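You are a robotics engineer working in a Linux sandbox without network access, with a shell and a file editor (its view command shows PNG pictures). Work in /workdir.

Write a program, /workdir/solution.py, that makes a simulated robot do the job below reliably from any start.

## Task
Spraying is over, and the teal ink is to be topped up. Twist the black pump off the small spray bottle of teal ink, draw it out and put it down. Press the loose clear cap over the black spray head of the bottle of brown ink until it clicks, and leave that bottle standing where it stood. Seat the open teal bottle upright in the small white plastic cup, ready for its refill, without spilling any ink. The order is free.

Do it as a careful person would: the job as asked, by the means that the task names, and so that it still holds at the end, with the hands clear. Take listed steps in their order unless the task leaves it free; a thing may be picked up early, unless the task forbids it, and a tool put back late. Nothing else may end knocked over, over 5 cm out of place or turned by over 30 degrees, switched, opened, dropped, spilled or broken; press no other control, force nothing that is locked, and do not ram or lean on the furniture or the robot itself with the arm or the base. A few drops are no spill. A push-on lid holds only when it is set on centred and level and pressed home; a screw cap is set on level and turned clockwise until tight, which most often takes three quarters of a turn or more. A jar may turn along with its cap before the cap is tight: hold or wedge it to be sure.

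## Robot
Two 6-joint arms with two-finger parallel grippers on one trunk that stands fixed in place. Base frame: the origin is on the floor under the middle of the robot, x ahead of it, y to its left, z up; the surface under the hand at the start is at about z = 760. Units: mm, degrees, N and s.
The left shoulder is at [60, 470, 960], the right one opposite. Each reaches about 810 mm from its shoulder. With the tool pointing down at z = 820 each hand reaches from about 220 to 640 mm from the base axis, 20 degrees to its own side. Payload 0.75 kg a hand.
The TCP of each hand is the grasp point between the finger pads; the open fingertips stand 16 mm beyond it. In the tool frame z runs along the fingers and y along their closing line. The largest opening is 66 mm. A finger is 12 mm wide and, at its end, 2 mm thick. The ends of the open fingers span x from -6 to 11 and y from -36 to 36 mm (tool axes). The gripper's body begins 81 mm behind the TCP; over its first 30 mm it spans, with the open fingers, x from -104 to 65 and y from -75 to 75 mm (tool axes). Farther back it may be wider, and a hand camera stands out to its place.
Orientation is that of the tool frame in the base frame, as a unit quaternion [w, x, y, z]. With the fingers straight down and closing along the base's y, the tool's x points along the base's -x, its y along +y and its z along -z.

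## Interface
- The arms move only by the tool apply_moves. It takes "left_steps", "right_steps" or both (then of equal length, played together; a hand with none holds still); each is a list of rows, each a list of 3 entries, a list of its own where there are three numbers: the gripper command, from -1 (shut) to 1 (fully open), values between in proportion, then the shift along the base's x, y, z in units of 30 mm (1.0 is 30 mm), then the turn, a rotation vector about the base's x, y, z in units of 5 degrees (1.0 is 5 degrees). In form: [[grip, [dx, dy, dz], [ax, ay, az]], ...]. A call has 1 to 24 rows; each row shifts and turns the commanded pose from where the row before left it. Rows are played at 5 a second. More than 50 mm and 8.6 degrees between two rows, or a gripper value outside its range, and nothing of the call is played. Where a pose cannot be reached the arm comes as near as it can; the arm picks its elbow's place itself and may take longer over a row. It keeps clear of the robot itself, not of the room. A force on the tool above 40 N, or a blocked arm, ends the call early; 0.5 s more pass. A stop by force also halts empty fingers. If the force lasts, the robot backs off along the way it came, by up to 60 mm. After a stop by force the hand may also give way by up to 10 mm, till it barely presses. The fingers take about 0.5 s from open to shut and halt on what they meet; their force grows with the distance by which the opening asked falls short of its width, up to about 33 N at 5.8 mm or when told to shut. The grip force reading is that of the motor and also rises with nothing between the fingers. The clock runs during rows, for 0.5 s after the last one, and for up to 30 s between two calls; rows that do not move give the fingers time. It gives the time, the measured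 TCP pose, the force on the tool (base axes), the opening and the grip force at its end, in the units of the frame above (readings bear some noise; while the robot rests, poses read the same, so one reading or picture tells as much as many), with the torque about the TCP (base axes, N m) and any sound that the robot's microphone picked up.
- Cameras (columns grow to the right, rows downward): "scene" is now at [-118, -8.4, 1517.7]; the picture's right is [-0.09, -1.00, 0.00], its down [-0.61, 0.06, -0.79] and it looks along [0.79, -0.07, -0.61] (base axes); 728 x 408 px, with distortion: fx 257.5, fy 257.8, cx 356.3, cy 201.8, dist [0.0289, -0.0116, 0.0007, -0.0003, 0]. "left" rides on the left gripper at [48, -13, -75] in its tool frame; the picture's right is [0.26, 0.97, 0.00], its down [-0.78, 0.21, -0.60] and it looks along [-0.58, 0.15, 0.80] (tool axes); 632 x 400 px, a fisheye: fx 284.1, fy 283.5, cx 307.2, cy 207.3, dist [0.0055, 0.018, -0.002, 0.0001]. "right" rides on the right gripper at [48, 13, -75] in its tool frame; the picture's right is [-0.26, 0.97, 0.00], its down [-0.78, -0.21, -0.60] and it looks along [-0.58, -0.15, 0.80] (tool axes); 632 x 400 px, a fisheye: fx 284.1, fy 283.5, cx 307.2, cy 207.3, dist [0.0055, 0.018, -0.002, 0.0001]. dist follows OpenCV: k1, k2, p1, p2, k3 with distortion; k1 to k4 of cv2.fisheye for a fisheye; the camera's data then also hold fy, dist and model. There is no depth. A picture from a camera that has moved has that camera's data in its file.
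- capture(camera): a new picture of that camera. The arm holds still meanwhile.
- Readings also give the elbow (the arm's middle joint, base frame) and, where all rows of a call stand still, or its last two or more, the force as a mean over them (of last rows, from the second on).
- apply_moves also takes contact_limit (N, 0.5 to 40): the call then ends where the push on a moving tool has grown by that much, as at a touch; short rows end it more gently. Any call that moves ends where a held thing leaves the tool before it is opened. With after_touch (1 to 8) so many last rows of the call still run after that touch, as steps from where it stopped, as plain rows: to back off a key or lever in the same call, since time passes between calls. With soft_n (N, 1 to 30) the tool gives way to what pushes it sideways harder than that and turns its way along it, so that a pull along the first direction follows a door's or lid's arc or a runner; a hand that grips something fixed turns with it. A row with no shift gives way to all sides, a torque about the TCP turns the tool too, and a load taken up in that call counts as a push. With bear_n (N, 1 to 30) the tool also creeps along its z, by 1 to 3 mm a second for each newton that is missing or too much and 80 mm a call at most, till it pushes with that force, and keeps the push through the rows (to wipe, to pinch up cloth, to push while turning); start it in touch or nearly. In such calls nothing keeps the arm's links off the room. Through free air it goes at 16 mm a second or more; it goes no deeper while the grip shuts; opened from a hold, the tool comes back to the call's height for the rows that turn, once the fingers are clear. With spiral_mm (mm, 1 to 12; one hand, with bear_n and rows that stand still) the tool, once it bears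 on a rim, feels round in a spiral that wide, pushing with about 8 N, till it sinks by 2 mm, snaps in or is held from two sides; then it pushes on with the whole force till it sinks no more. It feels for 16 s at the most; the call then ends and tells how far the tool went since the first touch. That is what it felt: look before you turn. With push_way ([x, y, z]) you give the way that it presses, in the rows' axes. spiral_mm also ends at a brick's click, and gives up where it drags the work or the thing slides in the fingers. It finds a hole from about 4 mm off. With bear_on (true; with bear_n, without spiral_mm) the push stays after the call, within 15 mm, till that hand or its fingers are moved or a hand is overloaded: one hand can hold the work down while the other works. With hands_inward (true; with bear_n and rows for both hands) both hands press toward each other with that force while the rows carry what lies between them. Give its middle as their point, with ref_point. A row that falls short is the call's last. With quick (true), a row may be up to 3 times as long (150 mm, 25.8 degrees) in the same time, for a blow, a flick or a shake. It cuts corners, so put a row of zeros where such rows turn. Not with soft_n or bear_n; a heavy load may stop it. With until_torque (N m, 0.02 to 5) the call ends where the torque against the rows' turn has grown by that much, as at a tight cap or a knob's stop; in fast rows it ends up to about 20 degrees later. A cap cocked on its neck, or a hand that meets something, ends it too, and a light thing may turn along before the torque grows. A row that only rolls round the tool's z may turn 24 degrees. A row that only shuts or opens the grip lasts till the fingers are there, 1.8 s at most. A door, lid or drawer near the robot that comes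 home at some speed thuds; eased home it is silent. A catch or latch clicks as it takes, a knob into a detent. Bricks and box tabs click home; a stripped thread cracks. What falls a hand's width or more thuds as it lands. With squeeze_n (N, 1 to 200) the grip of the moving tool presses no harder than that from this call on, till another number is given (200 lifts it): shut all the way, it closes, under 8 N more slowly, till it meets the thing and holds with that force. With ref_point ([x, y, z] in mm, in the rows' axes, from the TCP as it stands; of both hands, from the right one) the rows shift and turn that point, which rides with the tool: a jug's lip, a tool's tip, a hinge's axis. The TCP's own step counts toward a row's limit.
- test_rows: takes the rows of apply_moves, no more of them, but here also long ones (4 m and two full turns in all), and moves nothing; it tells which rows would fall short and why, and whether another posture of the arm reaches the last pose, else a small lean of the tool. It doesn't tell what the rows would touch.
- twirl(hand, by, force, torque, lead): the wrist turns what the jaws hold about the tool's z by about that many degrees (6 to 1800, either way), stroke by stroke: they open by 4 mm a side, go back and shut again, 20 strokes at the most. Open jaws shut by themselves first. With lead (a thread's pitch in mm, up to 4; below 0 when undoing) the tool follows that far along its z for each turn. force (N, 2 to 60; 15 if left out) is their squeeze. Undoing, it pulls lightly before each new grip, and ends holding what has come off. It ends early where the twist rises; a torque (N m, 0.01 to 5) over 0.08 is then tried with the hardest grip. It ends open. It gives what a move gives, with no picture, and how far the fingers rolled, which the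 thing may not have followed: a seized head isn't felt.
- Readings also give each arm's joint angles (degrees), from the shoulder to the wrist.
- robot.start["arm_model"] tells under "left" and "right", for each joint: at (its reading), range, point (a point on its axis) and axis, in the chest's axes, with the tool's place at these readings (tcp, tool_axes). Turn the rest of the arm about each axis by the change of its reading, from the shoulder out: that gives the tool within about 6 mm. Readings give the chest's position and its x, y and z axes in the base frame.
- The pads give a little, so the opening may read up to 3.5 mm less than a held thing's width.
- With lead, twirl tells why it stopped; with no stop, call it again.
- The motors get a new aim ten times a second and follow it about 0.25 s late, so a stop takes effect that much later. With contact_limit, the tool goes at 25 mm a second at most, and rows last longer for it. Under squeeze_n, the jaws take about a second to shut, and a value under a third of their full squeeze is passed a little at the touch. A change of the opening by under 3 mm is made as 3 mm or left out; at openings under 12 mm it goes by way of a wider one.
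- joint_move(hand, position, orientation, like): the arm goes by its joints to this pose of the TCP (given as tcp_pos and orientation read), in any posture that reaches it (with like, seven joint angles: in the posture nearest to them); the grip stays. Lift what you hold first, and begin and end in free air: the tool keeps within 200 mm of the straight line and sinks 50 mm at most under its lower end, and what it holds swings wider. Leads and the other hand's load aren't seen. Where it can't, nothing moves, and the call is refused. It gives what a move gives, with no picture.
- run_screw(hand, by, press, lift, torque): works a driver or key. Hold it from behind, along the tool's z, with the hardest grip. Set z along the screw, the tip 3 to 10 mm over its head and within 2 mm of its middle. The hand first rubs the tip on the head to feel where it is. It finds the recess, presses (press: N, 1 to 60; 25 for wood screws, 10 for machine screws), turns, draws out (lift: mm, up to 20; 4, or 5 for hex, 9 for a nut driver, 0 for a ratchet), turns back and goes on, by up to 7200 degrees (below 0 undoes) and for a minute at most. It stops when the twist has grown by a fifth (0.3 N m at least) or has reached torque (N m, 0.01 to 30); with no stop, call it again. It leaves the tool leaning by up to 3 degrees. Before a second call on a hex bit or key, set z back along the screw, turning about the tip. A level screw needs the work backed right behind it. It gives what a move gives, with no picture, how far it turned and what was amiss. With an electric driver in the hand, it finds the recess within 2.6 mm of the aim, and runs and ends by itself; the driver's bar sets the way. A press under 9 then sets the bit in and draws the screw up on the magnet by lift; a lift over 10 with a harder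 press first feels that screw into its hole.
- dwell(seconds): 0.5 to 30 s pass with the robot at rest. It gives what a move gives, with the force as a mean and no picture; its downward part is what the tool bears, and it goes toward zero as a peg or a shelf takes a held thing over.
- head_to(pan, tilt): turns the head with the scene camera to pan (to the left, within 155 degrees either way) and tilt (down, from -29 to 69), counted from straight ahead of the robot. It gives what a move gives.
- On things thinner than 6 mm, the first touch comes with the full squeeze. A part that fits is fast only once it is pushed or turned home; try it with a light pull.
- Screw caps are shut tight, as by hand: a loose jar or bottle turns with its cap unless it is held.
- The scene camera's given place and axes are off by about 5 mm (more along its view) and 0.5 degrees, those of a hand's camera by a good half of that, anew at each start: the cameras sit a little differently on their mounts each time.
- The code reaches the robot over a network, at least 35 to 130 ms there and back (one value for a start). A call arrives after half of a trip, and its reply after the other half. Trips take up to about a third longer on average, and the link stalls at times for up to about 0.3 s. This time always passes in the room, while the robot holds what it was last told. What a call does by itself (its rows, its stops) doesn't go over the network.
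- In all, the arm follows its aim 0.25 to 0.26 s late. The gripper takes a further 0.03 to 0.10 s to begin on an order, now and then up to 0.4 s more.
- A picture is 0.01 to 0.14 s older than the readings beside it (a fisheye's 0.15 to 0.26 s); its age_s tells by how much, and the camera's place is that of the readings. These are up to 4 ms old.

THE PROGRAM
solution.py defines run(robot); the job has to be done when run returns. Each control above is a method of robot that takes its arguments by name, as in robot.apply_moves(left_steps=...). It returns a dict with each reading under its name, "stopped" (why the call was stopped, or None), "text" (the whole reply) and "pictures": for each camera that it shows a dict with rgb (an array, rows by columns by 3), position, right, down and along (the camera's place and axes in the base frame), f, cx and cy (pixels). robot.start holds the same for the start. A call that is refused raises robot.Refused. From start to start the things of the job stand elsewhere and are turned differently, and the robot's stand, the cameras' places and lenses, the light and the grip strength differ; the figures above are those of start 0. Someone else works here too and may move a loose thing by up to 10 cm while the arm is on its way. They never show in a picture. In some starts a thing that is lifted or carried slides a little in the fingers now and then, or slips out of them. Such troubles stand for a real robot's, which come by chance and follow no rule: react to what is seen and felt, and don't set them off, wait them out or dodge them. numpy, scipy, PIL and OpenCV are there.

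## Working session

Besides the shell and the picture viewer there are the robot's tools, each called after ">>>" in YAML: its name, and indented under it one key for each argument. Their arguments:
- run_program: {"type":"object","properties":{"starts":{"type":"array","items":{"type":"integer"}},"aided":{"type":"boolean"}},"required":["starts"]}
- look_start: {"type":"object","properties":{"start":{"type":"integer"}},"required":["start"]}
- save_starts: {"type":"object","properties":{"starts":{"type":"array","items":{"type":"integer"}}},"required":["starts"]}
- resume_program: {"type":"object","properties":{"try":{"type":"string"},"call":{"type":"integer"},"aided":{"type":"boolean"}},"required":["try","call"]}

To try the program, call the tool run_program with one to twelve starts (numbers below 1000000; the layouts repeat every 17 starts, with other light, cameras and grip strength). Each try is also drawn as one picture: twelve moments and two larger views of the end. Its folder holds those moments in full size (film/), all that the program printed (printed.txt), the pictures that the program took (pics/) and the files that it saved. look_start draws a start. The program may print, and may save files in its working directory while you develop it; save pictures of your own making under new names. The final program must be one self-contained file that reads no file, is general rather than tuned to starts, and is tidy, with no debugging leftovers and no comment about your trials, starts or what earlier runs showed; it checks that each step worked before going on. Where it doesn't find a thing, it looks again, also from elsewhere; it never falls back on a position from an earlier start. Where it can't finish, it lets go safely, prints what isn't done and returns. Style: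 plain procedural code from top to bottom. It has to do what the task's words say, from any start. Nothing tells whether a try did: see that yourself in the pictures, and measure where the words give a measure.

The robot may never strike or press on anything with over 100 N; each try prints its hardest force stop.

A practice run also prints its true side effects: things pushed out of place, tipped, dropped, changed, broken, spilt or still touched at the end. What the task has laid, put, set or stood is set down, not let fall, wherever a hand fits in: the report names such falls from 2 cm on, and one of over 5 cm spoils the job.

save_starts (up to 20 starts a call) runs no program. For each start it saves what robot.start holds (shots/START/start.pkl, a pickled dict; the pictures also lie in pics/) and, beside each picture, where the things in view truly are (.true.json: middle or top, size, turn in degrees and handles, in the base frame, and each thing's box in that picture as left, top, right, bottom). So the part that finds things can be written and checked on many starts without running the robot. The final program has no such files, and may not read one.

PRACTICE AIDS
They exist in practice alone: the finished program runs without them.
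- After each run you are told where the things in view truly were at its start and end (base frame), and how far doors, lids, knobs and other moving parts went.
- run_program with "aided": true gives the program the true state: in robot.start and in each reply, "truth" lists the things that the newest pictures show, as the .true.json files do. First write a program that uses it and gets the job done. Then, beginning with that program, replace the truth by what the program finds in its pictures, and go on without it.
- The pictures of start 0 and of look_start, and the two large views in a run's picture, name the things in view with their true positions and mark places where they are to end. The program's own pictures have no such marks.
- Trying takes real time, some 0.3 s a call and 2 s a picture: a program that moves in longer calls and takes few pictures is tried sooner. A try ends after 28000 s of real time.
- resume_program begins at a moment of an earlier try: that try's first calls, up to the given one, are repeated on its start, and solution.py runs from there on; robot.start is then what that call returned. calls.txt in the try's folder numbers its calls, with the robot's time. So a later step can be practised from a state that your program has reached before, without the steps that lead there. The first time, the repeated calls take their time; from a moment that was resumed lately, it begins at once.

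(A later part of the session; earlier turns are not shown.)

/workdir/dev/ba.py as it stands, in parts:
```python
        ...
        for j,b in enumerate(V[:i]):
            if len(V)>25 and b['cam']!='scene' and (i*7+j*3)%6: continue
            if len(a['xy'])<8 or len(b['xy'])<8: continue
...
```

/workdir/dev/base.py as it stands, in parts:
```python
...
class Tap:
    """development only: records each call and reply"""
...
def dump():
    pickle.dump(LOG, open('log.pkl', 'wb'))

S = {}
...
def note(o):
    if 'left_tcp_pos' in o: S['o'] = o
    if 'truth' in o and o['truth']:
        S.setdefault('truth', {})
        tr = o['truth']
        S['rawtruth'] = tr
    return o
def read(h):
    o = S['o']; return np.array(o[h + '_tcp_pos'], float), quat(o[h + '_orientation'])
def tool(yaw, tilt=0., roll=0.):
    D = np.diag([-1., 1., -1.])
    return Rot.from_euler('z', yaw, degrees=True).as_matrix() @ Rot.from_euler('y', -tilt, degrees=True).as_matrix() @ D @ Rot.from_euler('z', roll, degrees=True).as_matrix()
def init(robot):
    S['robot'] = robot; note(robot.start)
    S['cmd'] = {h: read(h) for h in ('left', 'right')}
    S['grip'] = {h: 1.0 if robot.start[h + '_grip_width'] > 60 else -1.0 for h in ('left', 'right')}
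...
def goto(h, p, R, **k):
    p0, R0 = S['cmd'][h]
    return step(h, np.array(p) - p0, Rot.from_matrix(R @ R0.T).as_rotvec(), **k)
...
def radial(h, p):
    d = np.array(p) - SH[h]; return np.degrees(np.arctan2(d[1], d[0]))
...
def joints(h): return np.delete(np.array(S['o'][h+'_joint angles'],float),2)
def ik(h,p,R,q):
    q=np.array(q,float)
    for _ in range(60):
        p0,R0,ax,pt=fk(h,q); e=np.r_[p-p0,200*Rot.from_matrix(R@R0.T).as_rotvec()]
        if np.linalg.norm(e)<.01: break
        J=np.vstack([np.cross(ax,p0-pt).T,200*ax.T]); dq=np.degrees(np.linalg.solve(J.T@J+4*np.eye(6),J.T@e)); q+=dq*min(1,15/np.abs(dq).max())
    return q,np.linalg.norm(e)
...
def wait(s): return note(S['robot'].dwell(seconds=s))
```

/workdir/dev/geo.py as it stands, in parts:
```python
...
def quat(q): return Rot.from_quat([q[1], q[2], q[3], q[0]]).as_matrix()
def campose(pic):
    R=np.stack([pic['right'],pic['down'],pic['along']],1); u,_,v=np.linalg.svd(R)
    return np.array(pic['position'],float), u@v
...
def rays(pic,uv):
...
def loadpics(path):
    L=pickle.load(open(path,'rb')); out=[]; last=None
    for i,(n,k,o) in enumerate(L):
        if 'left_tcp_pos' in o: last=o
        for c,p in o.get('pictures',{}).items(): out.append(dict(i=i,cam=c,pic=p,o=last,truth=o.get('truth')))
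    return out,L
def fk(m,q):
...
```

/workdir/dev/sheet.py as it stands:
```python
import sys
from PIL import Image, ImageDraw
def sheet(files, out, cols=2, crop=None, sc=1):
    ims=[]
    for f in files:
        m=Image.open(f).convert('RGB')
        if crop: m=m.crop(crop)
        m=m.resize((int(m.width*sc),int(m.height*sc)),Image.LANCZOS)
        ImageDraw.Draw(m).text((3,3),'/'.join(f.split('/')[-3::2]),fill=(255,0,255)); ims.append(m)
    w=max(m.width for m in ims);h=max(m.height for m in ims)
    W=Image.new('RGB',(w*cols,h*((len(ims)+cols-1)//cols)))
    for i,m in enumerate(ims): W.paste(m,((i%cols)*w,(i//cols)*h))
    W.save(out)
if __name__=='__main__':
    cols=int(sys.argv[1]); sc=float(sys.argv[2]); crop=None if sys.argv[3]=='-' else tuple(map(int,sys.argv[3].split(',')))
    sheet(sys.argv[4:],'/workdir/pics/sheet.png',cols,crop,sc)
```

```bash
cd /workdir; cat > dev/fitkin.py <<'EOF'
import sys; sys.path.insert(0,'/workdir/dev')
from geo import *
np.set_printoptions(precision=2,suppress=True,linewidth=200)
def ik7(m,p,R,q):
    q=np.array(q,float); idx=[0,1,3,4,5,6]
    for _ in range(10):
        p0,R0,ax,pt=fk(m,q); e=np.r_[p-p0,200*Rot.from_matrix(R@R0.T).as_rotvec()]
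        J=np.vstack([np.cross(ax,p0-pt).T,200*ax.T]); q[idx]+=np.degrees(np.linalg.solve(J.T@J+4*np.eye(6),J.T@e))
    return q
for run in sys.argv[1:]:
    V,L=loadpics(run+'/log.pkl'); B=pickle.load(open(run+'/ba.pkl','rb'))
    for h in('left','right'):
        m=L[0][2]['arm_model'][h]; D=[]
        for v,b in zip(V,B):
            if v['cam']!=h or b['n']<100: continue
            q=np.array(v['o'][h+'_joint angles']); p,R,ax,pt=fk(m,q); cp,cR=campose(v['pic'])
            D.append((q,R.T@(cp-p),R.T@cR,b['pose'],ax,pt,p,np.array(v['o'][h+'_tcp_pos'])-p))
        print(run,h,'fk-read',np.mean([d[7] for d in D],0),np.std([d[7] for d in D],0),'mount',np.mean([d[1] for d in D],0),np.std([d[1] for d in D],0))
        def grav(d):
            ax,pt,p=d[4],d[5],d[6]
            ms=[(1,(pt[1]+pt[2])/2,.8),(2,(pt[2]+pt[3])/2,.32),(3,(pt[3]+pt[4])/2,.41),(4,(pt[4]+pt[5])/2,.12),(5,pt[5],.7)]
            return np.array([sum(np.cross(c-pt[j],[0,0,-9.81*mm])@ax[j] for k,c,mm in ms if k>=j)/1000 for j in range(6)])
        G=[grav(d) for d in D]
        for name,wf in(('offsets',100),('flex',.3)):
            def res(x):
                out=[]
                for d,g in zip(D,G):
                    q=d[0].copy(); q[[0,1,3,4,5,6]]+=x[:6]+x[12:18]*g; p,R,_,_=fk(m,q)
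                    cp=p+R@(d[1]+x[6:9])+x[18:21]; cR=Rot.from_rotvec(np.radians(x[21:24])).as_matrix()@R@Rot.from_rotvec(np.radians(x[9:12])).as_matrix()@d[2]
                    cp=cp+np.cross(np.radians(x[21:24]),cp-[500,0,760])
                    out.append(np.r_[cp-d[3][0],4*np.degrees(Rot.from_matrix(cR@d[3][1].T).as_rotvec())])
                return np.r_[np.ravel(out),x[:6]*.2,x[6:9]*.3,x[9:12]*2,x[12:18]*wf,x[18:21]*.15,x[21:24]*[10,10,1]]
            s=least_squares(res,np.zeros(24)); r=s.fun[:6*len(D)].reshape(-1,6)
            print('  ',name,'off',s.x[:6],'mount',s.x[6:12],'flex',s.x[12:18],'gauge',s.x[18:],'rms',r.std(0)/[1,1,1,4,4,4],'max',np.abs(r).max(0)/[1,1,1,4,4,4])
        print(np.mean(G,0),np.std(G,0))
EOF
python3 dev/fitkin.py runs/003_start0 runs/003_start8
```

```text
runs/003_start0 left fk-read [ 0.02  0.06 -0.08] [0.29 0.28 0.36] mount [ 48.1  -12.61 -74.27] [0.21 0.29 0.35]
   offsets off [ 0.28 -0.5  -0.14 -0.63  2.37 -3.11] mount [-1.26 -0.29  1.42 -0.23 -0.11  0.04] flex [ 0.  0. -0. -0. -0.  0.] gauge [-3.88  4.17 -6.17 -0.08  0.08 -0.02] rms [0.28 0.49 0.51 0.07 0.07 0.07] max [0.75 1.46 1.69 0.17 0.18 0.18]
   flex off [ 0.28 -0.84 -0.23 -0.62  2.39 -3.12] mount [-1.39 -0.33  0.84 -0.23 -0.07  0.05] flex [ 0.    0.04  0.04 -0.17 -0.44 -0.  ] gauge [-3.81  4.09 -6.91 -0.08  0.07 -0.02] rms [0.29 0.49 0.5  0.07 0.06 0.07] max [0.78 1.47 1.4  0.2  0.16 0.18]
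[ 0.    7.34  3.79 -0.01  0.11  0.  ] [0.   0.35 0.11 0.04 0.11 0.  ]
runs/003_start0 right fk-read [-0.08  0.03 -0.07] [0.27 0.25 0.31] mount [ 47.77  12.57 -74.77] [0.15 0.27 0.28]
   offsets off [ 1.69  0.33 -0.21 -2.74  0.48 -0.62] mount [ 0.63 -1.21  1.64 -0.21  0.03  0.01] flex [ 0. -0. -0.  0.  0.  0.] gauge [-2.49  2.81 -2.   -0.06 -0.08 -0.94] rms [0.33 0.32 0.55 0.04 0.06 0.04] max [0.73 0.7  2.05 0.14 0.15 0.1 ]
   flex off [ 1.77  1.21 -0.52 -2.8   0.45 -0.56] mount [ 0.71 -1.83  1.46 -0.26  0.06  0.03] flex [ 0.   -0.1   0.03  0.06  0.05 -0.  ] gauge [-3.13  2.37 -1.57 -0.06 -0.08 -0.95] rms [0.28 0.27 0.46 0.06 0.08 0.05] max [0.63 0.54 1.32 0.19 0.18 0.09]
[ 0.    7.2   3.78 -0.01  0.1   0.  ] [0.   0.43 0.1  0.01 0.1  0.  ]
runs/003_start8 left fk-read [-0.03  0.02 -0.02] [0.23 0.29 0.34] mount [ 48.41 -12.54 -74.27] [0.16 0.25 0.26]
   offsets off [-0.98 -0.52 -0.01  2.25  2.41 -0.61] mount [ 1.99  0.7  -2.23 -0.08 -0.01 -0.01] flex [-0. -0. -0.  0. -0. -0.] gauge [ 5.65 -1.46 -3.28 -0.15  0.18 -0.67] rms [0.43 0.6  0.4  0.13 0.08 0.07] max [1.12 1.39 1.51 0.44 0.2  0.22]
   flex off [-0.98 -0.52 -0.09  2.25  2.45 -0.62] mount [ 1.87  0.68 -2.7  -0.07 -0.01 -0.01] flex [ 0.    0.    0.02  0.19 -0.42  0.  ] gauge [ 5.62 -1.42 -3.74 -0.15  0.17 -0.67] rms [0.43 0.6  0.4  0.13 0.07 0.07] max [1.08 1.36 1.47 0.48 0.13 0.22]
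[ 0.    7.34  3.78 -0.01  0.11  0.  ] [0.   0.4  0.11 0.04 0.11 0.  ]
runs/003_start8 right fk-read [ 0.22 -0.05  0.11] [0.23 0.22 0.31] mount [ 47.77  13.24 -75.  ] [0.18 0.25 0.32]
   offsets off [-0.65 -0.39  0.87  2.45 -2.21  0.38] mount [ 0.73  3.72 -1.37 -0.16  0.1  -0.07] flex [-0.  0. -0. -0.  0.  0.] gauge [-2.25 -0.14 -0.08  0.01  0.01 -0.39] rms [0.29 0.38 0.38 0.04 0.04 0.04] max [0.8  0.79 1.34 0.07 0.09 0.1 ]
   flex off [-0.7  -0.74  2.9   2.48 -1.98  0.37] mount [ 1.66  4.13 -1.29 -0.13  0.04 -0.07] flex [ 0.    0.04 -0.59  0.01  0.66  0.  ] gauge [-1.49  0.4  -1.28  0.    0.01 -0.35] rms [0.29 0.32 0.3  0.03 0.04 0.04] max [0.74 0.56 0.83 0.06 0.09 0.09]
[ 0.    7.22  3.78 -0.01  0.1   0.  ] [0.   0.31 0.09 0.01 0.1  0.  ]
```

```bash
cd /workdir; cat >> dev/base.py <<'EOF'
def jmove(h,q):
    p,R,_,_=fk(h,q); x,y,z,w=Rot.from_matrix(R).as_quat()
    o=note(S['robot'].joint_move(hand=h,position=p.tolist(),orientation=[w,x,y,z],like=np.insert(q,2,0).tolist())); S['cmd'][h]=(p,R); return o
def jstep(h,q0,q1,n):
    rows=[]; p,R=S['cmd'][h]
    for i in range(1,n+1):
        p1,R1,_,_=fk(h,q0+(q1-q0)*i/n); rows.append([S['grip'][h],((p1-p)/30).tolist(),(np.degrees(Rot.from_matrix(R1@R.T).as_rotvec())/5).tolist()]); p,R=p1,R1
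    S['cmd'][h]=(p,R); return note(S['robot'].apply_moves(**{h+'_steps':rows}))
EOF
cat > dev/e3.py <<'EOF'
def run(robot):
    robot = Tap(robot); init(robot)
    np.set_printoptions(precision=2,suppress=True,linewidth=200)
    try:
        goto('right', [330,-330,1050], tool(20)); goto('left', [330,330,1050], tool(-20))
        note(robot.head_to(pan=0, tilt=45)); robot.capture(camera='scene')
        for h,sg in (('left',1),('right',-1)):
            for p,t,dy,ro,g in (([330,100,930],0,0,0,[0,75,0]),([450,30,950],30,0,0,[0,40,0]),([450,330,1050],0,0,0,[0,75,0]),([380,0,1000],90,0,0,[0,-50,0]),([400,0,1000],70,20,0,[0,-50,0]),([400,0,1050],90,-25,180,[-140*sg,50,0]),([400,0,1000],50,-40,0,[-90*sg,50,0]),([400,0,1000],50,40,0,[90*sg,50,0])):
                p=np.array(p,float)*[1,sg,1]; dy*=sg
                q0,er=ik(h,p,tool(radial(h,p)+dy,t,ro),[45,20,80]+g); q0[3:]=(q0[3:]+180)%360-180
                def e(q): return ik(h,*read(h),joints(h))[0]-q
                try: o=jmove(h,q0)
                except robot.Refused as x: print('refused',q0,x); continue
                wait(1); print(h,p,t,dy,'q',q0,'t',o['clock'],'e',e(q0),o['stopped']); robot.capture(camera=h); robot.capture(camera='scene')
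                q=q0
                for d in ([1,1,1,1,1,1],[0]*6,[-1,-1,1,1,-1,1],[0]*6):
                    q1=q0+4*np.array(d); jstep(h,q,q1,3); a=e(q1); wait(1); print('    ',np.sign(q1-q),a,e(q1)); q=q1
                robot.capture(camera=h)
            q0,er=ik(h,np.array([330,330*sg,1050]),tool(-20*sg),[30,0,90,0,90,0]); jmove(h,q0)
    finally:
        dump()
EOF
cat dev/base.py dev/e3.py > solution.py
```

```text
(no output)
```

>>> run_program:
  starts: [2]
  aided: true

```text
start 2: the program ran to its end; ended at 247 s after 214 calls; force stops 0; side effects: none; picture: runs/004_start2/film.png
truly, at the start (base frame, mm): teal ink mister middle [420.0, -150.0, 797.0], turned -90.0 degrees; brown ink mister pump collar middle [420.0, 0.0, 806.0], turned -90.0 degrees; mixing cup top [418.0, 222.0, 764.0], turned 7.0 degrees; teal ink mister spray head middle [420.0, -150.0, 859.0], slid to -0.0 (shut 0.0, open 5.0); teal ink mister clear overcap middle [420.0, -150.0, 856.0], turned -90.0 degrees; brown ink mister spray head middle [420.0, 0.0, 859.0], slid to -0.0 (shut 0.0, open 5.0); teal ink mister pump collar middle [420.0, -150.0, 806.0], turned -90.0 degrees; brown ink mister clear overcap middle [330.0, 100.0, 775.0], turned -90.0 degrees; brown ink mister middle [420.0, 0.0, 797.0], turned -90.0 degrees; mixing cup middle [418.0, 222.0, 788.0], turned 7.0 degrees; filigree diamond ornament middle [651.0, 153.0, 763.0], turned -90.0 degrees; felt wax dauber middle [550.0, -380.0, 793.0], turned -90.0 degrees; keyhole ornament middle [668.0, 185.0, 763.0], turned -90.0 degrees
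truly, at the end (base frame, mm): teal ink mister middle [420.0, -150.0, 797.0], turned -90.0 degrees; brown ink mister pump collar middle [420.0, 0.0, 806.0], turned -90.0 degrees; mixing cup top [418.0, 222.0, 764.0], turned 7.0 degrees; teal ink mister spray head middle [420.0, -150.0, 859.0], slid to -0.0 (shut 0.0, open 5.0); teal ink mister clear overcap middle [420.0, -150.0, 856.0], turned -90.0 degrees; teal ink mister pump collar middle [420.0, -150.0, 806.0], turned -90.0 degrees; mixing cup middle [418.0, 222.0, 788.0], turned 7.0 degrees; felt wax dauber middle [550.0, -380.0, 793.0], turned -90.0 degrees; brown ink mister clear overcap middle [330.0, 100.0, 775.0], turned -90.0 degrees; paper violet middle [558.0, 442.0, 789.0], turned -90.0 degrees; paper violet middle [556.0, 498.0, 789.0], turned -90.0 degrees; brown ink mister spray head middle [420.0, 0.0, 859.0], slid to -0.0 (shut 0.0, open 5.0); paper violet middle [593.0, 472.0, 789.0], turned -90.0 degrees; paper violet middle [615.0, 428.0, 789.0], turned -90.0 degrees; trinket dish middle [593.0, 472.0, 782.0], turned -90.0 degrees; pressed sisal pad middle [593.0, 472.0, 774.0], turned -90.0 degrees
truly, parts that move: teal ink mister spray head slides from 0 (shut) to 5 (open) mm: -0 at the start, -0 to -0 on the way, -0 at the end; brown ink mister spray head slides from 0 (shut) to 5 (open) mm: -0 at the start, -0 to -0 on the way, -0 at the end
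1. -1. -1. -1. -1.] [0.15 2.58 0.9  0.05 0.42 0.39] [0.11 2.51 0.75 0.1  0.32 0.28]
     [-1. -1.  1.  1. -1.  1.] [ 0.1   2.34 -0.16 -0.48  0.39 -0.17] [-0.05  2.21 -0.05 -0.68  0.55  0.03]
     [ 1.  1. -1. -1.  1. -1.] [-0.4   0.12  0.96 -0.23 -0.26  0.32] [-0.18  0.2   0.81  0.07 -0.03 -0.17]
right [ 400.   -0. 1000.] 70 -20 q [ 63.17  18.79 102.67  73.37 -28.43 -60.51] t 186.5 e [-0.25  2.32  0.97 -0.86 -0.05  0.97] None
     [1. 1. 1. 1. 1. 1.] [-0.05  0.27 -0.15  0.06 -0.11  0.08] [-0.01  0.36 -0.13  0.51 -0.11 -0.16]
     [-1. -1. -1. -1. -1. -1.] [ 0.12  2.44  0.93 -0.16  0.59  0.43] [ 0.07  2.36  0.93 -0.76  0.54  0.87]
     [-1. -1.  1.  1. -1.  1.] [ 0.16  2.5  -0.27  0.41  0.45 -0.17] [ 0.13  2.39  0.01 -0.02  0.37  0.26]
     [ 1.  1. -1. -1.  1. -1.] [-0.15  0.14  0.97  0.49 -0.29 -0.05] [-0.14  0.26  0.72  0.4  -0.15 -0.08]
right [ 400.   -0. 1050.] 90 25 q [ 42.18  20.51 104.04 127.06  48.86  41.04] t 201.8 e [ 0.11  0.29 -0.06 -0.33 -0.23  0.09] None
     [1. 1. 1. 1. 1. 1.] [-0.24  0.04 -0.05 -0.37 -0.33 -0.35] [-0.24  0.11 -0.06 -0.45 -0.31 -0.06]
     [-1. -1. -1. -1. -1. -1.] [ 0.1   2.63  0.94 -0.01  0.24 -0.03] [ 0.08  2.58  0.89  0.14  0.22 -0.29]
     [-1. -1.  1.  1. -1.  1.] [ 0.17  2.58 -0.17 -0.37  0.4  -0.05] [ 0.16  2.45  0.2   0.36  0.31 -0.44]
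     [ 1.  1. -1. -1.  1. -1.] [-0.12  0.11  1.17  0.61 -0.36 -0.35] [-0.11  0.23  0.97  0.34 -0.18 -0.29]
right [ 400.   -0. 1000.] 50 40 q [ 42.13  25.55  79.24  50.24  51.67 -76.21] t 216.7 e [ 0.06  0.37  0.71 -0.01  0.18  0.03] None
     [1. 1. 1. 1. 1. 1.] [-0.18  0.13 -0.04 -0.51 -0.37 -0.16] [-0.06  0.08  0.23 -0.42 -0.39 -0.11]
     [-1. -1. -1. -1. -1. -1.] [ 0.25  2.59  1.35  0.02 -0.19  0.09] [ 0.25  2.59  1.13 -0.16 -0.12  0.12]
     [-1. -1.  1.  1. -1.  1.] [ 0.23  2.66 -0.1  -0.57  0.22  0.08] [ 0.15  2.62  0.04 -0.35  0.16  0.09]
     [ 1.  1. -1. -1.  1. -1.] [-0.14  0.22  0.84 -0.13 -0.15  0.29] [-0.14  0.33  0.68 -0.03 -0.    0.14]
right [ 400.   -0. 1000.] 50 -40 q [ 66.11  25.57  79.2  -50.24  51.69  76.1 ] t 232.4 e [-0.24  0.21  0.78  0.55  0.09 -0.36] None
     [1. 1. 1. 1. 1. 1.] [-0.18  0.1  -0.02 -0.12 -0.35 -0.11] [-0.16  0.12  0.2  -0.09 -0.25  0.07]
     [-1. -1. -1. -1. -1. -1.] [0.17 2.8  0.84 0.46 0.55 0.06] [0.15 2.73 0.72 0.27 0.52 0.07]
     [-1. -1.  1.  1. -1.  1.] [ 0.26  2.78 -0.1  -0.32  0.31  0.11] [ 0.22  2.69  0.02 -0.2   0.21  0.18]
     [ 1.  1. -1. -1.  1. -1.] [-0.23  0.24  0.76  0.7  -0.12  0.18] [-0.2   0.3   0.67  0.38 -0.01  0.31]
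```

```bash
cd /workdir; head -42 runs/004_start2/printed.txt | cut -c1-150; sed -i "s/if len(V)>25 and b\['cam'\]!='scene' and (i\*7+j\*3)%6: continue/if len(V)>25 and (i*7+j*3)%(6 if len(V)>60 else 3): continue/" dev/ba.py; python3 dev/ba.py runs/004_start2 | grep -v scene | cut -c1-120; python3 dev/fitkin.py runs/004_start2; ls runs/004_start2/pics/*scene.png | xargs -n1 basename | tr '\n' ' '
```

```text
left [330. 100. 930.] 0 0 q [53.88 22.59 83.74 -0.   73.72 -0.04] t 7.0 e [-0.15  0.24  0.84  0.12  0.15  0.21] None
     [1. 1. 1. 1. 1. 1.] [-0.22 -0.08 -0.04 -0.2  -0.4  -0.32] [-0.14 -0.04  0.17 -0.26 -0.34 -0.13]
     [-1. -1. -1. -1. -1. -1.] [0.19 2.51 0.9  0.31 0.17 0.33] [ 0.14  2.32  0.93  0.35 -0.08  0.17]
     [-1. -1.  1.  1. -1.  1.] [ 0.13  2.56 -0.2  -0.03  0.14 -0.63] [ 0.14  2.37  0.05 -0.03  0.07 -0.49]
     [ 1.  1. -1. -1.  1. -1.] [-0.16  0.15  0.94  0.06 -0.22  0.62] [-0.21  0.17  0.87  0.17 -0.22  0.55]
left [450.  30. 950.] 30 0 q [48.45 28.81 74.91 -0.   46.33 -0.04] t 20.9 e [ 0.11  0.31  0.88  0.1   0.2  -0.13] None
     [1. 1. 1. 1. 1. 1.] [-0.12  0.15  0.09 -0.33 -0.35 -0.38] [-0.12  0.2   0.27 -0.13 -0.42 -0.09]
     [-1. -1. -1. -1. -1. -1.] [ 0.22  2.81  0.92 -0.07  0.36  0.62] [0.14 2.8  0.62 0.   0.4  0.46]
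     [-1. -1.  1.  1. -1.  1.] [ 0.25  2.71 -0.07 -0.27  0.26 -0.29] [ 0.16  2.64  0.06 -0.09  0.16 -0.37]
     [ 1.  1. -1. -1.  1. -1.] [-0.36  0.13  1.15  0.74 -0.34 -0.18] [-0.33  0.39  0.72  0.58  0.03 -0.33]
left [ 450.  330. 1050.] 0 0 q [19.75 10.76 78.07 -0.   91.22 -0.04] t 35.1 e [ 0.13  2.27 -0.04  0.03 -0.03 -0.16] None
     [1. 1. 1. 1. 1. 1.] [-0.37  0.01 -0.04 -0.17 -0.49 -0.26] [-0.24  0.18  0.12 -0.12 -0.24 -0.16]
     [-1. -1. -1. -1. -1. -1.] [0.08 2.25 0.91 0.26 0.28 0.13] [0.01 2.25 0.69 0.22 0.28 0.17]
     [-1. -1.  1.  1. -1.  1.] [ 0.21  2.12  0.01 -0.22  0.17 -0.22] [ 0.12  1.98  0.2  -0.11  0.1  -0.21]
     [ 1.  1. -1. -1.  1. -1.] [-0.37 -0.05  1.07  0.34 -0.38  0.15] [-0.3   0.03  0.94  0.23 -0.31  0.11]
left [ 380.    0. 1000.] 90 0 q [ 55.75  21.05 115.7   -0.01 -46.7   -0.04] t 51.1 e [-0.22  0.23 -0.1  -0.14  0.67  0.15] None
     [1. 1. 1. 1. 1. 1.] [-0.08  0.06 -0.01  0.06 -0.23 -0.49] [-0.05  0.18  0.09  0.15 -0.2  -0.31]
     [-1. -1. -1. -1. -1. -1.] [0.32 2.36 0.99 0.53 0.4  0.18] [0.16 2.37 0.88 0.07 0.3  0.37]
     [-1. -1.  1.  1. -1.  1.] [ 0.29  2.29 -0.11  0.09  0.64 -0.51] [ 0.18  2.23  0.   -0.14  0.7  -0.22]
     [ 1.  1. -1. -1.  1. -1.] [-0.16  0.14  1.03  0.35 -0.27 -0.03] [-0.04  0.21  0.86  0.35 -0.2  -0.15]
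left [ 400.    0. 1000.] 70 20 q [ 63.15  18.77 102.68  73.36 -28.41 -60.51] t 65.9 e [-0.04  2.32  0.69  0.4  -0.32 -0.33] None
     [1. 1. 1. 1. 1. 1.] [-0.14  0.13 -0.07  0.64 -0.22 -0.68] [-0.1   0.26  0.04  0.45 -0.21 -0.35]
     [-1. -1. -1. -1. -1. -1.] [0.23 2.39 1.06 0.26 0.44 0.21] [0.11 2.37 0.83 0.18 0.45 0.05]
     [-1. -1.  1.  1. -1.  1.] [ 0.18  2.54 -0.04 -0.76  0.23  0.43] [0.14 2.4  0.03 0.07 0.15 0.06]
     [ 1.  1. -1. -1.  1. -1.] [-0.17  0.14  0.87  0.77 -0.18 -0.33] [-0.14  0.22  0.74  0.57 -0.13 -0.21]
left [ 400.    0. 1050.] 90 -25 q [ 42.17  20.51 104.06 127.07  48.89  41.02] t 80.8 e [ 0.23  0.31  0.11  0.08 -0.33 -0.69] None
     [1. 1. 1. 1. 1. 1.] [-0.08  0.09 -0.12 -0.3  -0.68 -0.27] [-0.04  0.08 -0.01 -0.3  -0.73 -0.23]
     [-1. -1. -1. -1. -1. -1.] [0.28 2.51 0.91 0.15 0.02 0.25] [ 0.24  2.43  0.76 -0.01 -0.14  0.09]
     [-1. -1.  1.  1. -1.  1.] [ 0.15  2.56 -0.23 -0.58  0.23 -0.35] [ 0.09  2.5  -0.13 -0.51  0.2  -0.31]
     [ 1.  1. -1. -1.  1. -1.] [-0.26  0.11  1.15  0.02 -0.24  0.2 ] [-0.2   0.19  1.02  0.04 -0.22  0.06]
left [ 400.    0. 1000.] 50 -40 q [ 42.13  25.55  79.22  50.24  51.69 -76.2 ] t 95.7 e [-0.09  0.37  0.83  0.12 -0.13 -0.1 ] None
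     [1. 1. 1. 1. 1. 1.] [-0.09  0.22  0.05 -0.47 -0.62 -0.46] [-0.02  0.21  0.19 -0.33 -0.68 -0.37]
     [-1. -1. -1. -1. -1. -1.] [ 0.19  2.67  0.73 -0.22  0.18  0.35] [ 0.16  2.52  0.77 -0.2  -0.1  -0.04]
     [-1. -1.  1.  1. -1.  1.] [ 0.06  2.86 -0.34 -0.27  0.61 -0.42] [-0.01  2.8  -0.2  -0.02  0.59 -0.49]
     [ 1.  1. -1. -1.  1. -1.] [-0.25  0.15  1.19  0.26 -0.39  0.03] [-0.21  0.2   0.99  0.03 -0.28  0.03]
left [ 400.    0. 1000.] 50 40 q [ 66.11  25.57  79.19 -50.23  51.7   76.09] t 111.1 e [-0.18  0.54  0.17  0.43 -0.04 -0.3 ] None
     [1. 1. 1. 1. 1. 1.] [-0.15  0.33 -0.41  0.12 -0.06 -0.23] [-0.05  0.46 -0.44  0.17  0.15 -0.21]
     [-1. -1. -1. -1. -1. -1.] [ 0.32  2.79  0.6   0.59  0.71 -0.02] [ 0.29  2.6   0.62  0.28  0.34 -0.06]
     [-1. -1.  1.  1. -1.  1.] [ 0.21  2.65 -0.14  0.2   0.18 -0.36] [ 0.15  2.53  0.03  0.31  0.16 -0.33]
     [ 1.  1. -1. -1.  1. -1.] [-0.24  0.15  1.08  0.45 -0.54  0.18] [-0.21  0.33  0.66  0.44 -0.17 -0.03]
right [ 330. -100.  930.] 0 0 q [53.88 22.58 83.76 -0.   73.7  -0.04] t 127.2 e [-0.18  0.09  1.01  0.11 -0.12  0.28] None
     [1. 1. 1. 1. 1. 1.] [-0.17  0.05 -0.08 -0.23 -0.34 -0.26] [-0.07  0.24 -0.08 -0.24 -0.11 -0.21]
0 5590 0.10660674770956113
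1 5936 0.10333482822189213
2 5961 0.10154678692392977
0 right 257 [-10.7   8.2  -2.7] [ 0.14 -2.4  -1.98] [52.0, 17.9, 0.0, 67.0, 0.0, 96.0, 52.0]
0 left 300 [-4.7 -3.1 -4.3] [ 4.13 -1.64 -2.62] [52.1, 18.4, 0.0, 67.5, 0.1, 94.8, 51.9]
7 left 269 [-3.2 -0.9 -1.3] [ 3.78 -1.86 -3.99] [53.8, 22.8, 0.0, 84.6, 0.1, 73.8, 0.2]
17 left 397 [-3.2 -0.8 -1.2] [ 3.78 -1.88 -4.01] [53.7, 22.8, 0.0, 84.6, 0.1, 73.5, 0.5]
20 left 275 [-5.8 -2.2 -4.5] [ 4.45 -2.34 -3.55] [48.6, 29.1, 0.0, 75.8, 0.1, 46.5, -0.1]
30 left 463 [-5.8 -2.4 -4.5] [ 4.49 -2.34 -3.53] [48.1, 29.1, 0.0, 75.7, 0.6, 46.2, -0.4]
33 left 204 [-4.5 -3.3 -0.1] [ 4.42  0.4  -3.01] [19.9, 13.0, 0.0, 78.1, 0.0, 91.2, -0.2]
43 left 440 [-5.1 -3.7  0.3] [ 4.58  0.37 -2.85] [19.5, 10.8, 0.0, 79.0, 0.2, 90.9, 0.2]
46 left 0 [0. 0. 0.] [0. 0. 0.] [55.6, 21.3, 0.0, 115.6, 0.0, -46.2, 0.0]
56 left 0 [0. 0. 0.] [0. 0. 0.] [55.7, 21.3, 0.0, 116.6, 0.3, -46.9, -0.1]
59 left 175 [ -9.8 -12.2  -2.6] [ 3.09 -2.58 -4.91] [63.1, 21.1, 0.0, 103.4, 73.8, -28.7, -60.9]
69 left 412 [ -9.7 -12.4  -1.9] [ 3.14 -2.64 -4.77] [63.0, 19.0, 0.0, 103.4, 74.0, -28.5, -60.8]
72 left 14 [12.   4.1 -2.5] [-5.46  4.65 -0.31] [42.4, 20.8, 0.0, 104.1, 127.1, 48.6, 40.4]
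82 left 14 [-12.   -4.1   1.7] [-4.01  1.26  0.18] [41.9, 20.7, 0.0, 105.0, 126.9, 48.7, 41.3]
85 left 121 [-8.1 -5.  -8.8] [ 3.12 -2.93 -4.3 ] [42.0, 26.0, 0.0, 79.9, 50.3, 51.7, -76.3]
95 left 229 [-7.9 -4.5 -8.9] [ 3.09 -2.93 -4.32] [41.9, 25.8, 0.0, 80.2, 50.4, 51.5, -76.3]
98 left 175 [-3.7 -4.1 -0.8] [ 4.26 -3.32 -1.86] [66.0, 26.1, 0.0, 79.4, -49.9, 51.7, 75.9]
108 left 721 [-3.6 -4.4 -1.1] [ 4.29 -3.31 -1.87] [65.9, 25.9, 0.0, 79.9, -49.7, 51.5, 76.0]
112 right 125 [-13.1   6.6  -2. ] [ 0.17 -2.23 -1.2 ] [53.7, 22.7, 0.0, 84.7, 0.1, 73.7, 0.3]
122 right 638 [-12.6   5.9  -1.4] [ 0.24 -2.12 -1.12] [53.6, 22.8, 0.0, 84.5, 0.3, 73.5, -0.2]
125 right 126 [-14.3   5.9  -0.8] [ 0.69 -1.39 -0.83] [48.6, 29.0, 0.0, 75.9, 0.1, 46.4, -0.1]
135 right 779 [-14.3   5.5  -1. ] [ 0.77 -1.36 -0.77] [48.4, 29.1, 0.0, 75.8, -0.1, 46.3, 0.1]
138 right 25 [-11.7   8.6  -2. ] [-1.39 -2.   -1.98] [19.9, 13.0, 0.0, 78.1, -0.1, 90.9, 0.0]
148 right 51 [-10.5   8.    0.2] [-1.41 -1.72 -1.94] [19.5, 10.9, 0.0, 78.7, 0.2, 91.2, 0.0]
151 right 0 [0. 0. 0.] [0. 0. 0.] [55.6, 21.3, 0.0, 115.6, 0.1, -46.4, 0.1]
161 right 0 [0. 0. 0.] [0. 0. 0.] [55.6, 21.2, 0.0, 116.5, 0.1, -46.7, -0.2]
164 right 75 [-16.1   6.1   1.3] [ 1.24 -0.99 -0.16] [62.9, 21.1, 0.0, 103.7, 72.3, -28.4, -59.3]
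174 right 796 [-16.5   5.8   1.2] [ 1.26 -1.   -0.13] [63.0, 19.0, 0.0, 103.4, 73.9, -28.6, -60.8]
177 right 25 [ 4.2  3.9 -0.6] [-1.11  4.79  0.2 ] [42.4, 20.7, 0.0, 104.1, 127.0, 48.5, 40.9]
187 right 367 [-16.6   8.9  -5. ] [-2.02  1.1   0.29] [42.1, 20.7, 0.0, 105.1, 127.5, 48.7, 40.7]
190 right 50 [-14.1   1.5  -2.1] [-1.13 -0.29 -1.31] [42.2, 25.9, 0.0, 80.1, 50.3, 51.7, -76.3]
200 right 923 [-14.3   1.6  -2.4] [-1.07 -0.28 -1.36] [42.0, 25.9, 0.0, 79.9, 50.1, 51.7, -75.9]
203 right 25 [-16.3   8.8   0.5] [ 2.13 -1.34  0.72] [65.9, 25.8, 0.0, 79.9, -49.6, 51.9, 75.6]
213 right 1044 [-16.8   8.9  -0.1] [ 2.08 -1.4   0.74] [65.9, 25.9, 0.0, 79.9, -49.8, 51.6, 76.4]
runs/004_start2 left fk-read [0.09 0.13 0.02] [0.24 0.19 0.3 ] mount [ 48.45 -12.68 -74.37] [0.23 0.27 0.27]
   offsets off [ 1.41  0.23 -0.05 -3.68  1.59 -1.75] mount [ 1.21 -1.35  1.03 -0.34  0.04  0.04] flex [-0.  0.  0.  0. -0.  0.] gauge [ 0.97 -2.94  0.15  0.06  0.03  0.24] rms [0.35 0.44 0.83 0.06 0.09 0.03] max [0.64 0.82 1.75 0.15 0.17 0.07]
   flex off [ 1.43 -0.3  -0.6  -3.69  1.64 -1.75] mount [ 0.91 -1.39  0.93 -0.35  0.04  0.04] flex [-0.    0.07  0.17  0.12 -0.23  0.  ] gauge [ 1.24 -3.19 -0.25  0.04  0.02  0.24] rms [0.3  0.45 0.7  0.08 0.09 0.04] max [0.5  0.69 1.47 0.17 0.17 0.08]
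[0.   7.02 3.81 0.04 0.15 0.  ] [0.   0.58 0.16 0.27 0.16 0.  ]
runs/004_start2 right fk-read [0.04 0.03 0.09] [0.18 0.17 0.27] mount [ 48.21  13.3  -74.95] [0.43 0.31 0.33]
   offsets off [ 1.26  0.28 -0.24 -2.05 -1.38  2.24] mount [ 1.18  0.07 -1.23 -0.31 -0.06  0.02] flex [-0. -0.  0.  0.  0. -0.] gauge [-8.05 -3.29 -0.53  0.    0.02 -0.83] rms [0.54 0.89 0.45 0.07 0.1  0.05] max [1.28 1.94 0.82 0.13 0.22 0.08]
   flex off [ 1.25  1.31 -2.34 -2.02 -1.36  2.22] mount [ 0.99  0.12 -0.7  -0.32 -0.11  0.02] flex [-0.   -0.14  0.54  0.39  0.07  0.  ] gauge [-8.28 -3.7   0.17  0.01  0.01 -0.83] rms [0.44 0.66 0.46 0.09 0.08 0.07] max [1.07 1.44 0.78 0.16 0.13 0.16]
[ 0.    7.13  3.79 -0.01  0.08  0.  ] [0.   0.46 0.17 0.27 0.29 0.  ]
000_scene.png 005_scene.png 009_scene.png 024_scene.png 039_scene.png 055_scene.png 070_scene.png 085_scene.png 100_scene.png 115_scene.png 131_scene.png 145_scene.png 159_scene.png 173_scene.png 187_scene.png 201_scene.png 215_scene.png 229_scene.png 
```

```bash
cd /workdir; P=runs/004_start2/pics; python3 dev/sheet.py 3 2 200,80,520,290 $P/{009,055,085,100,173,201}_scene.png; cp pics/sheet.png pics/a.png; ls $P | grep png | tr '\n' ' '; python3 dev/sheet.py 2 1 - $P/054_left.png $P/084_left.png $P/172_right.png $P/200_right.png
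```

```text
000_left.png 000_right.png 000_scene.png 005_scene.png 008_left.png 009_scene.png 020_left.png 023_left.png 024_scene.png 035_left.png 038_left.png 039_scene.png 050_left.png 054_left.png 055_scene.png 066_left.png 069_left.png 070_scene.png 081_left.png 084_left.png 085_scene.png 096_left.png 099_left.png 100_scene.png 111_left.png 114_left.png 115_scene.png 125_left.png 130_right.png 131_scene.png 141_right.png 144_right.png 145_scene.png 155_right.png 158_right.png 159_scene.png 169_right.png 172_right.png 173_scene.png 183_right.png 186_right.png 187_scene.png 197_right.png 200_right.png 201_scene.png 211_right.png 214_right.png 215_scene.png 224_right.png 228_right.png 229_scene.png 238_right.png 
```

View /workdir/pics/a.png

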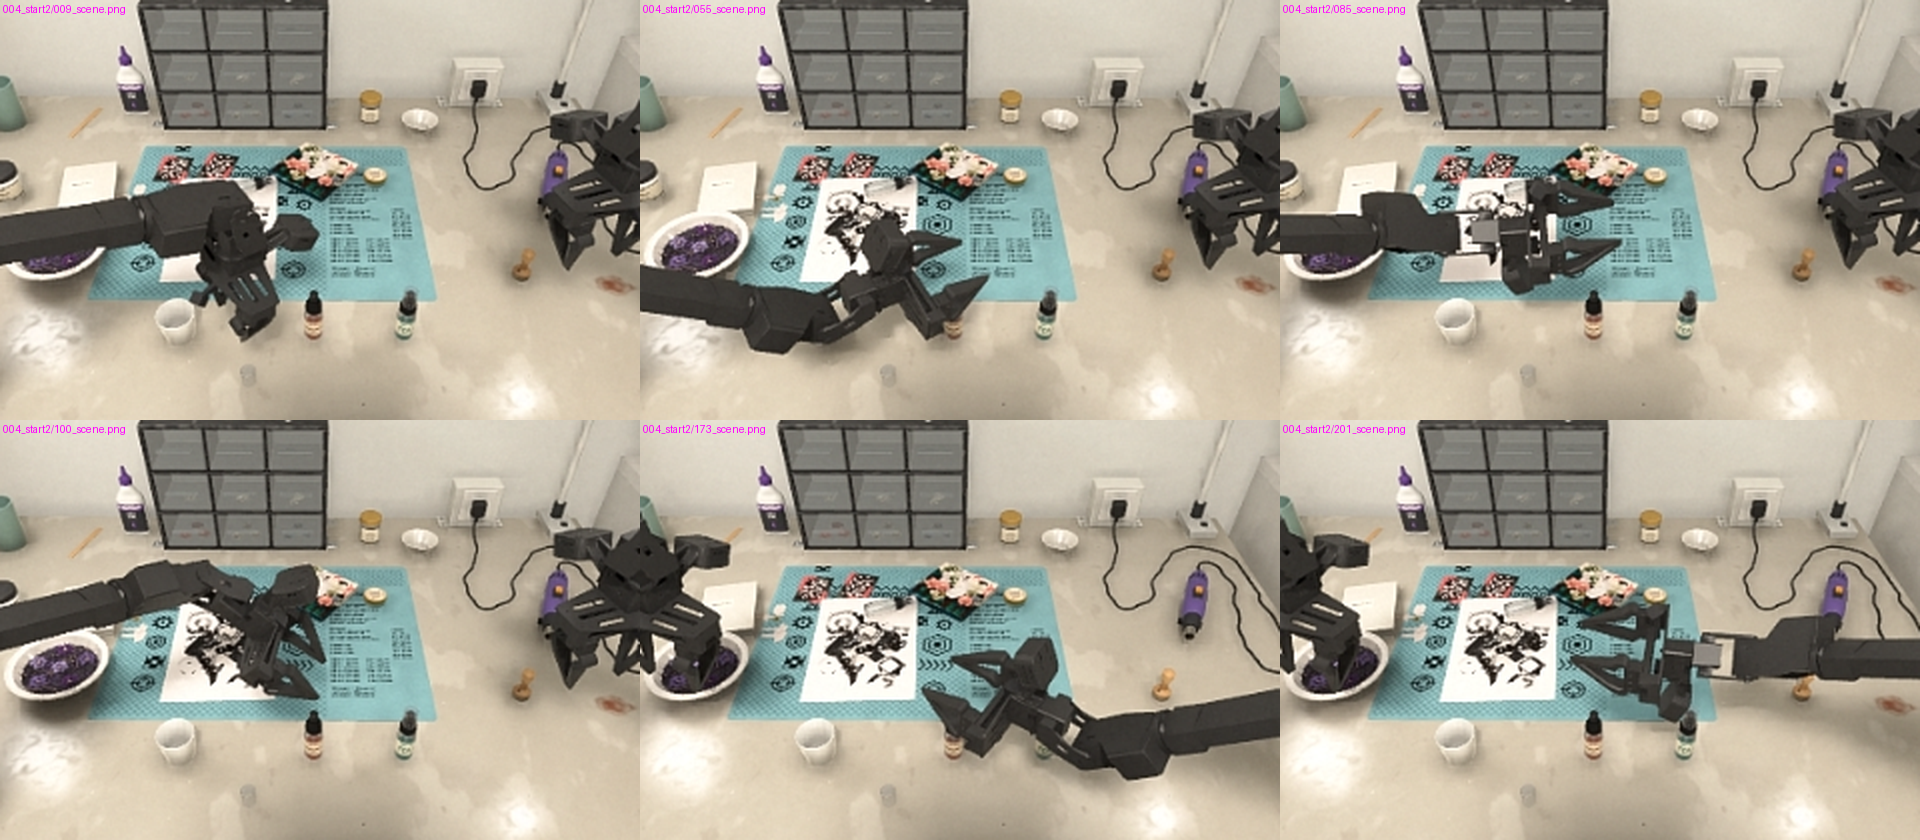

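View /workdir/pics/sheet.png

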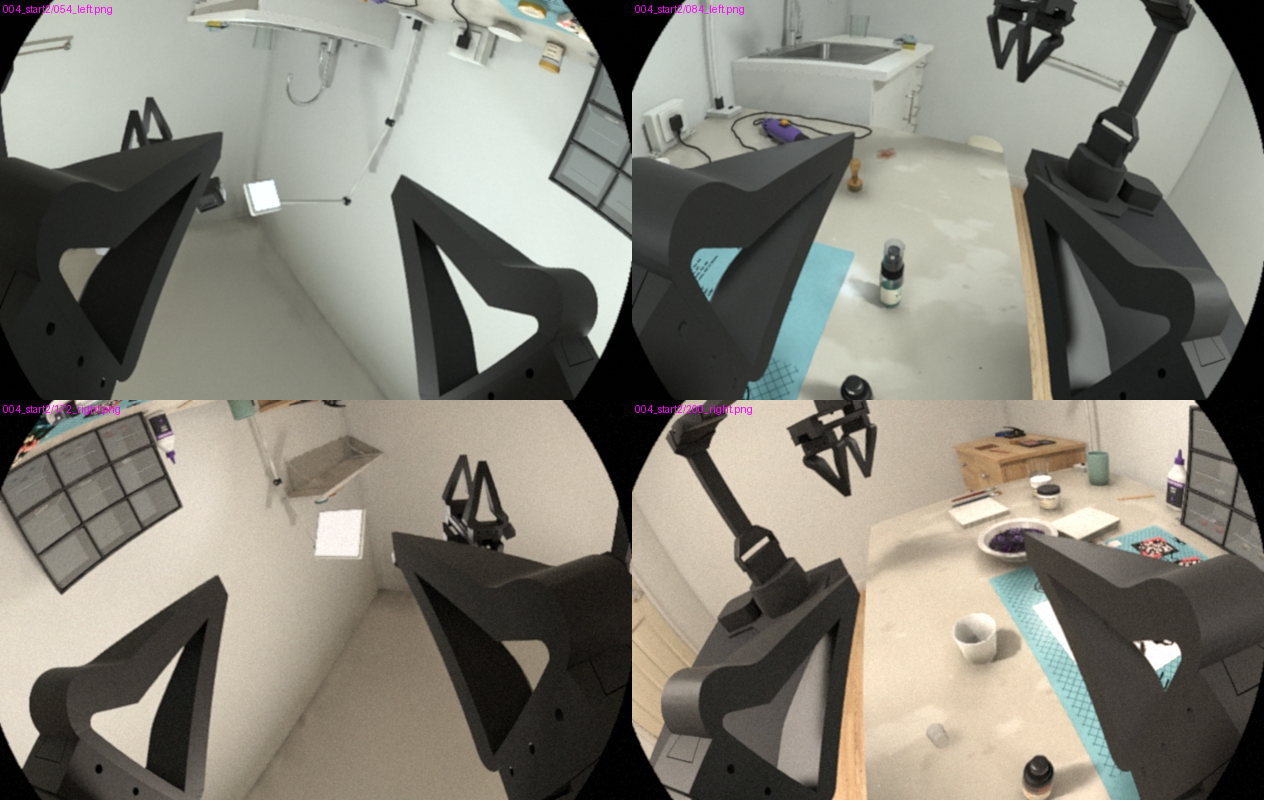

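```bash
cd /workdir; cat > dev/stiff.py <<'EOF'
import sys; sys.path.insert(0,'/workdir/dev')
from geo import *
np.set_printoptions(precision=2,suppress=True,linewidth=200)
V,L=loadpics('runs/004_start2/log.pkl'); idx=[0,1,3,4,5,6]
for h in('left','right'):
    m=L[0][2]['arm_model'][h]; cmd=None; E=[];T=[]
    for n,k,o in L:
        if n=='joint_move' and k['hand']==h: cmd=(np.array(k['position']),quat(k['orientation']))
        if n=='apply_moves' and h+'_steps' in k and cmd:
            for g,d,w in k[h+'_steps']: cmd=(cmd[0]+30*np.array(d),Rot.from_rotvec(np.radians(5*np.array(w))).as_matrix()@cmd[1])
        if n=='dwell' and cmd:
            q=np.array(o[h+'_joint angles']); p,R,ax,pt=fk(m,q); J=np.vstack([np.cross(ax,p-pt).T,ax.T])
            e=np.degrees(np.linalg.solve(J,np.r_[cmd[0]-p,Rot.from_matrix(cmd[1]@R.T).as_rotvec()]))
            F=np.r_[np.array(o.get(h+'_mean force',o[h+'_contact_force']))/1000,o[h+'_torque']]
            E.append(e);T.append(J.T@F)
    E=np.array(E);T=np.array(T)
    for j in range(6):
        a,b=np.polyfit(E[:,j],T[:,j],1); print(h,j,'Nm/deg %.3f'%a,'zero at %.2f'%(-b/a),'corr %.2f'%np.corrcoef(E[:,j],T[:,j])[0,1],'tau range',T[:,j].min().round(2),T[:,j].max().round(2))
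for s,pts in((5,[(329,150),(400,215),(600,395),(210,221)]),(2,[(240,266),(400,288),(560,310)])):
    pic=pickle.load(open(f'shots/{s}/start.pkl','rb'))['pictures']['scene']; p,R=campose(pic); d=rays(pic,np.array(pts,float))@R.T
    print(p+d*((833-p[2])/d[:,2])[:,None])
for s,pts in((6,[(120,310),(400,314),(612,318)]),(5,[(110,211),(500,232)])):
    pic=pickle.load(open(f'shots/{s}/start.pkl','rb'))['pictures']['scene']; p,R=campose(pic); d=rays(pic,np.array(pts,float))@R.T
    X=p+d*((760-p[2])/d[:,2])[:,None]; print(X,(X[:,0]+X[:,1])/2**.5)
EOF
python3 dev/stiff.py; python3 -c "
from PIL import Image
W=Image.new('RGB',(1600,1200))
for i,(f,c) in enumerate([('054_left',(150,110,250,210)),('054_left',(370,160,470,260)),('172_right',(160,160,260,260)),('172_right',(375,115,475,215))]):
    m=Image.open('runs/004_start2/pics/'+f+'.png').crop(c).resize((600,600),Image.BICUBIC).point(lambda v:int(255*(v/255)**0.5)); W.paste(m,((i%2)*620,(i//2)*600))
W.crop((0,0,1220,1200)).save('pics/z.png')"
```

```text
left 0 Nm/deg -1.064 zero at -0.05 corr -0.22 tau range -2.84 2.87
left 1 Nm/deg -1.668 zero at -0.81 corr -0.71 tau range -3.09 5.28
left 2 Nm/deg -8.255 zero at -0.36 corr -0.85 tau range -5.97 6.4
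left 3 Nm/deg -0.198 zero at 0.11 corr -0.14 tau range -0.93 0.87
left 4 Nm/deg -0.605 zero at -0.49 corr -0.08 tau range -3.89 4.02
left 5 Nm/deg -0.118 zero at -0.09 corr -0.55 tau range -0.16 0.13
right 0 Nm/deg -2.187 zero at 0.02 corr -0.33 tau range -2.53 2.96
right 1 Nm/deg -1.812 zero at -0.88 corr -0.74 tau range -3.15 5.62
right 2 Nm/deg -7.993 zero at -0.32 corr -0.88 tau range -5.96 6.39
right 3 Nm/deg -0.012 zero at 1.26 corr -0.01 tau range -0.98 1.13
right 4 Nm/deg -0.416 zero at 0.36 corr -0.04 tau range -4.43 3.96
right 5 Nm/deg -0.076 zero at 0.01 corr -0.30 tau range -0.12 0.11
[[ 182.81  584.75  833.  ]
 [ 180.62  255.44  833.  ]
 [ 181.82 -286.99  833.  ]
 [-230.86  590.09  833.  ]]
[[ 154.32  381.73  833.  ]
 [ 168.17  -45.68  833.  ]
 [ 183.57 -425.39  833.  ]]
[[-264.47 1127.78  760.  ]
 [ 421.87  447.17  760.  ]
 [ 928.84  -46.4   760.  ]] [610.46 614.5  623.97]
[[-455.72  887.65  760.  ]
 [ 402.4    39.67  760.  ]] [305.42 312.59]
```

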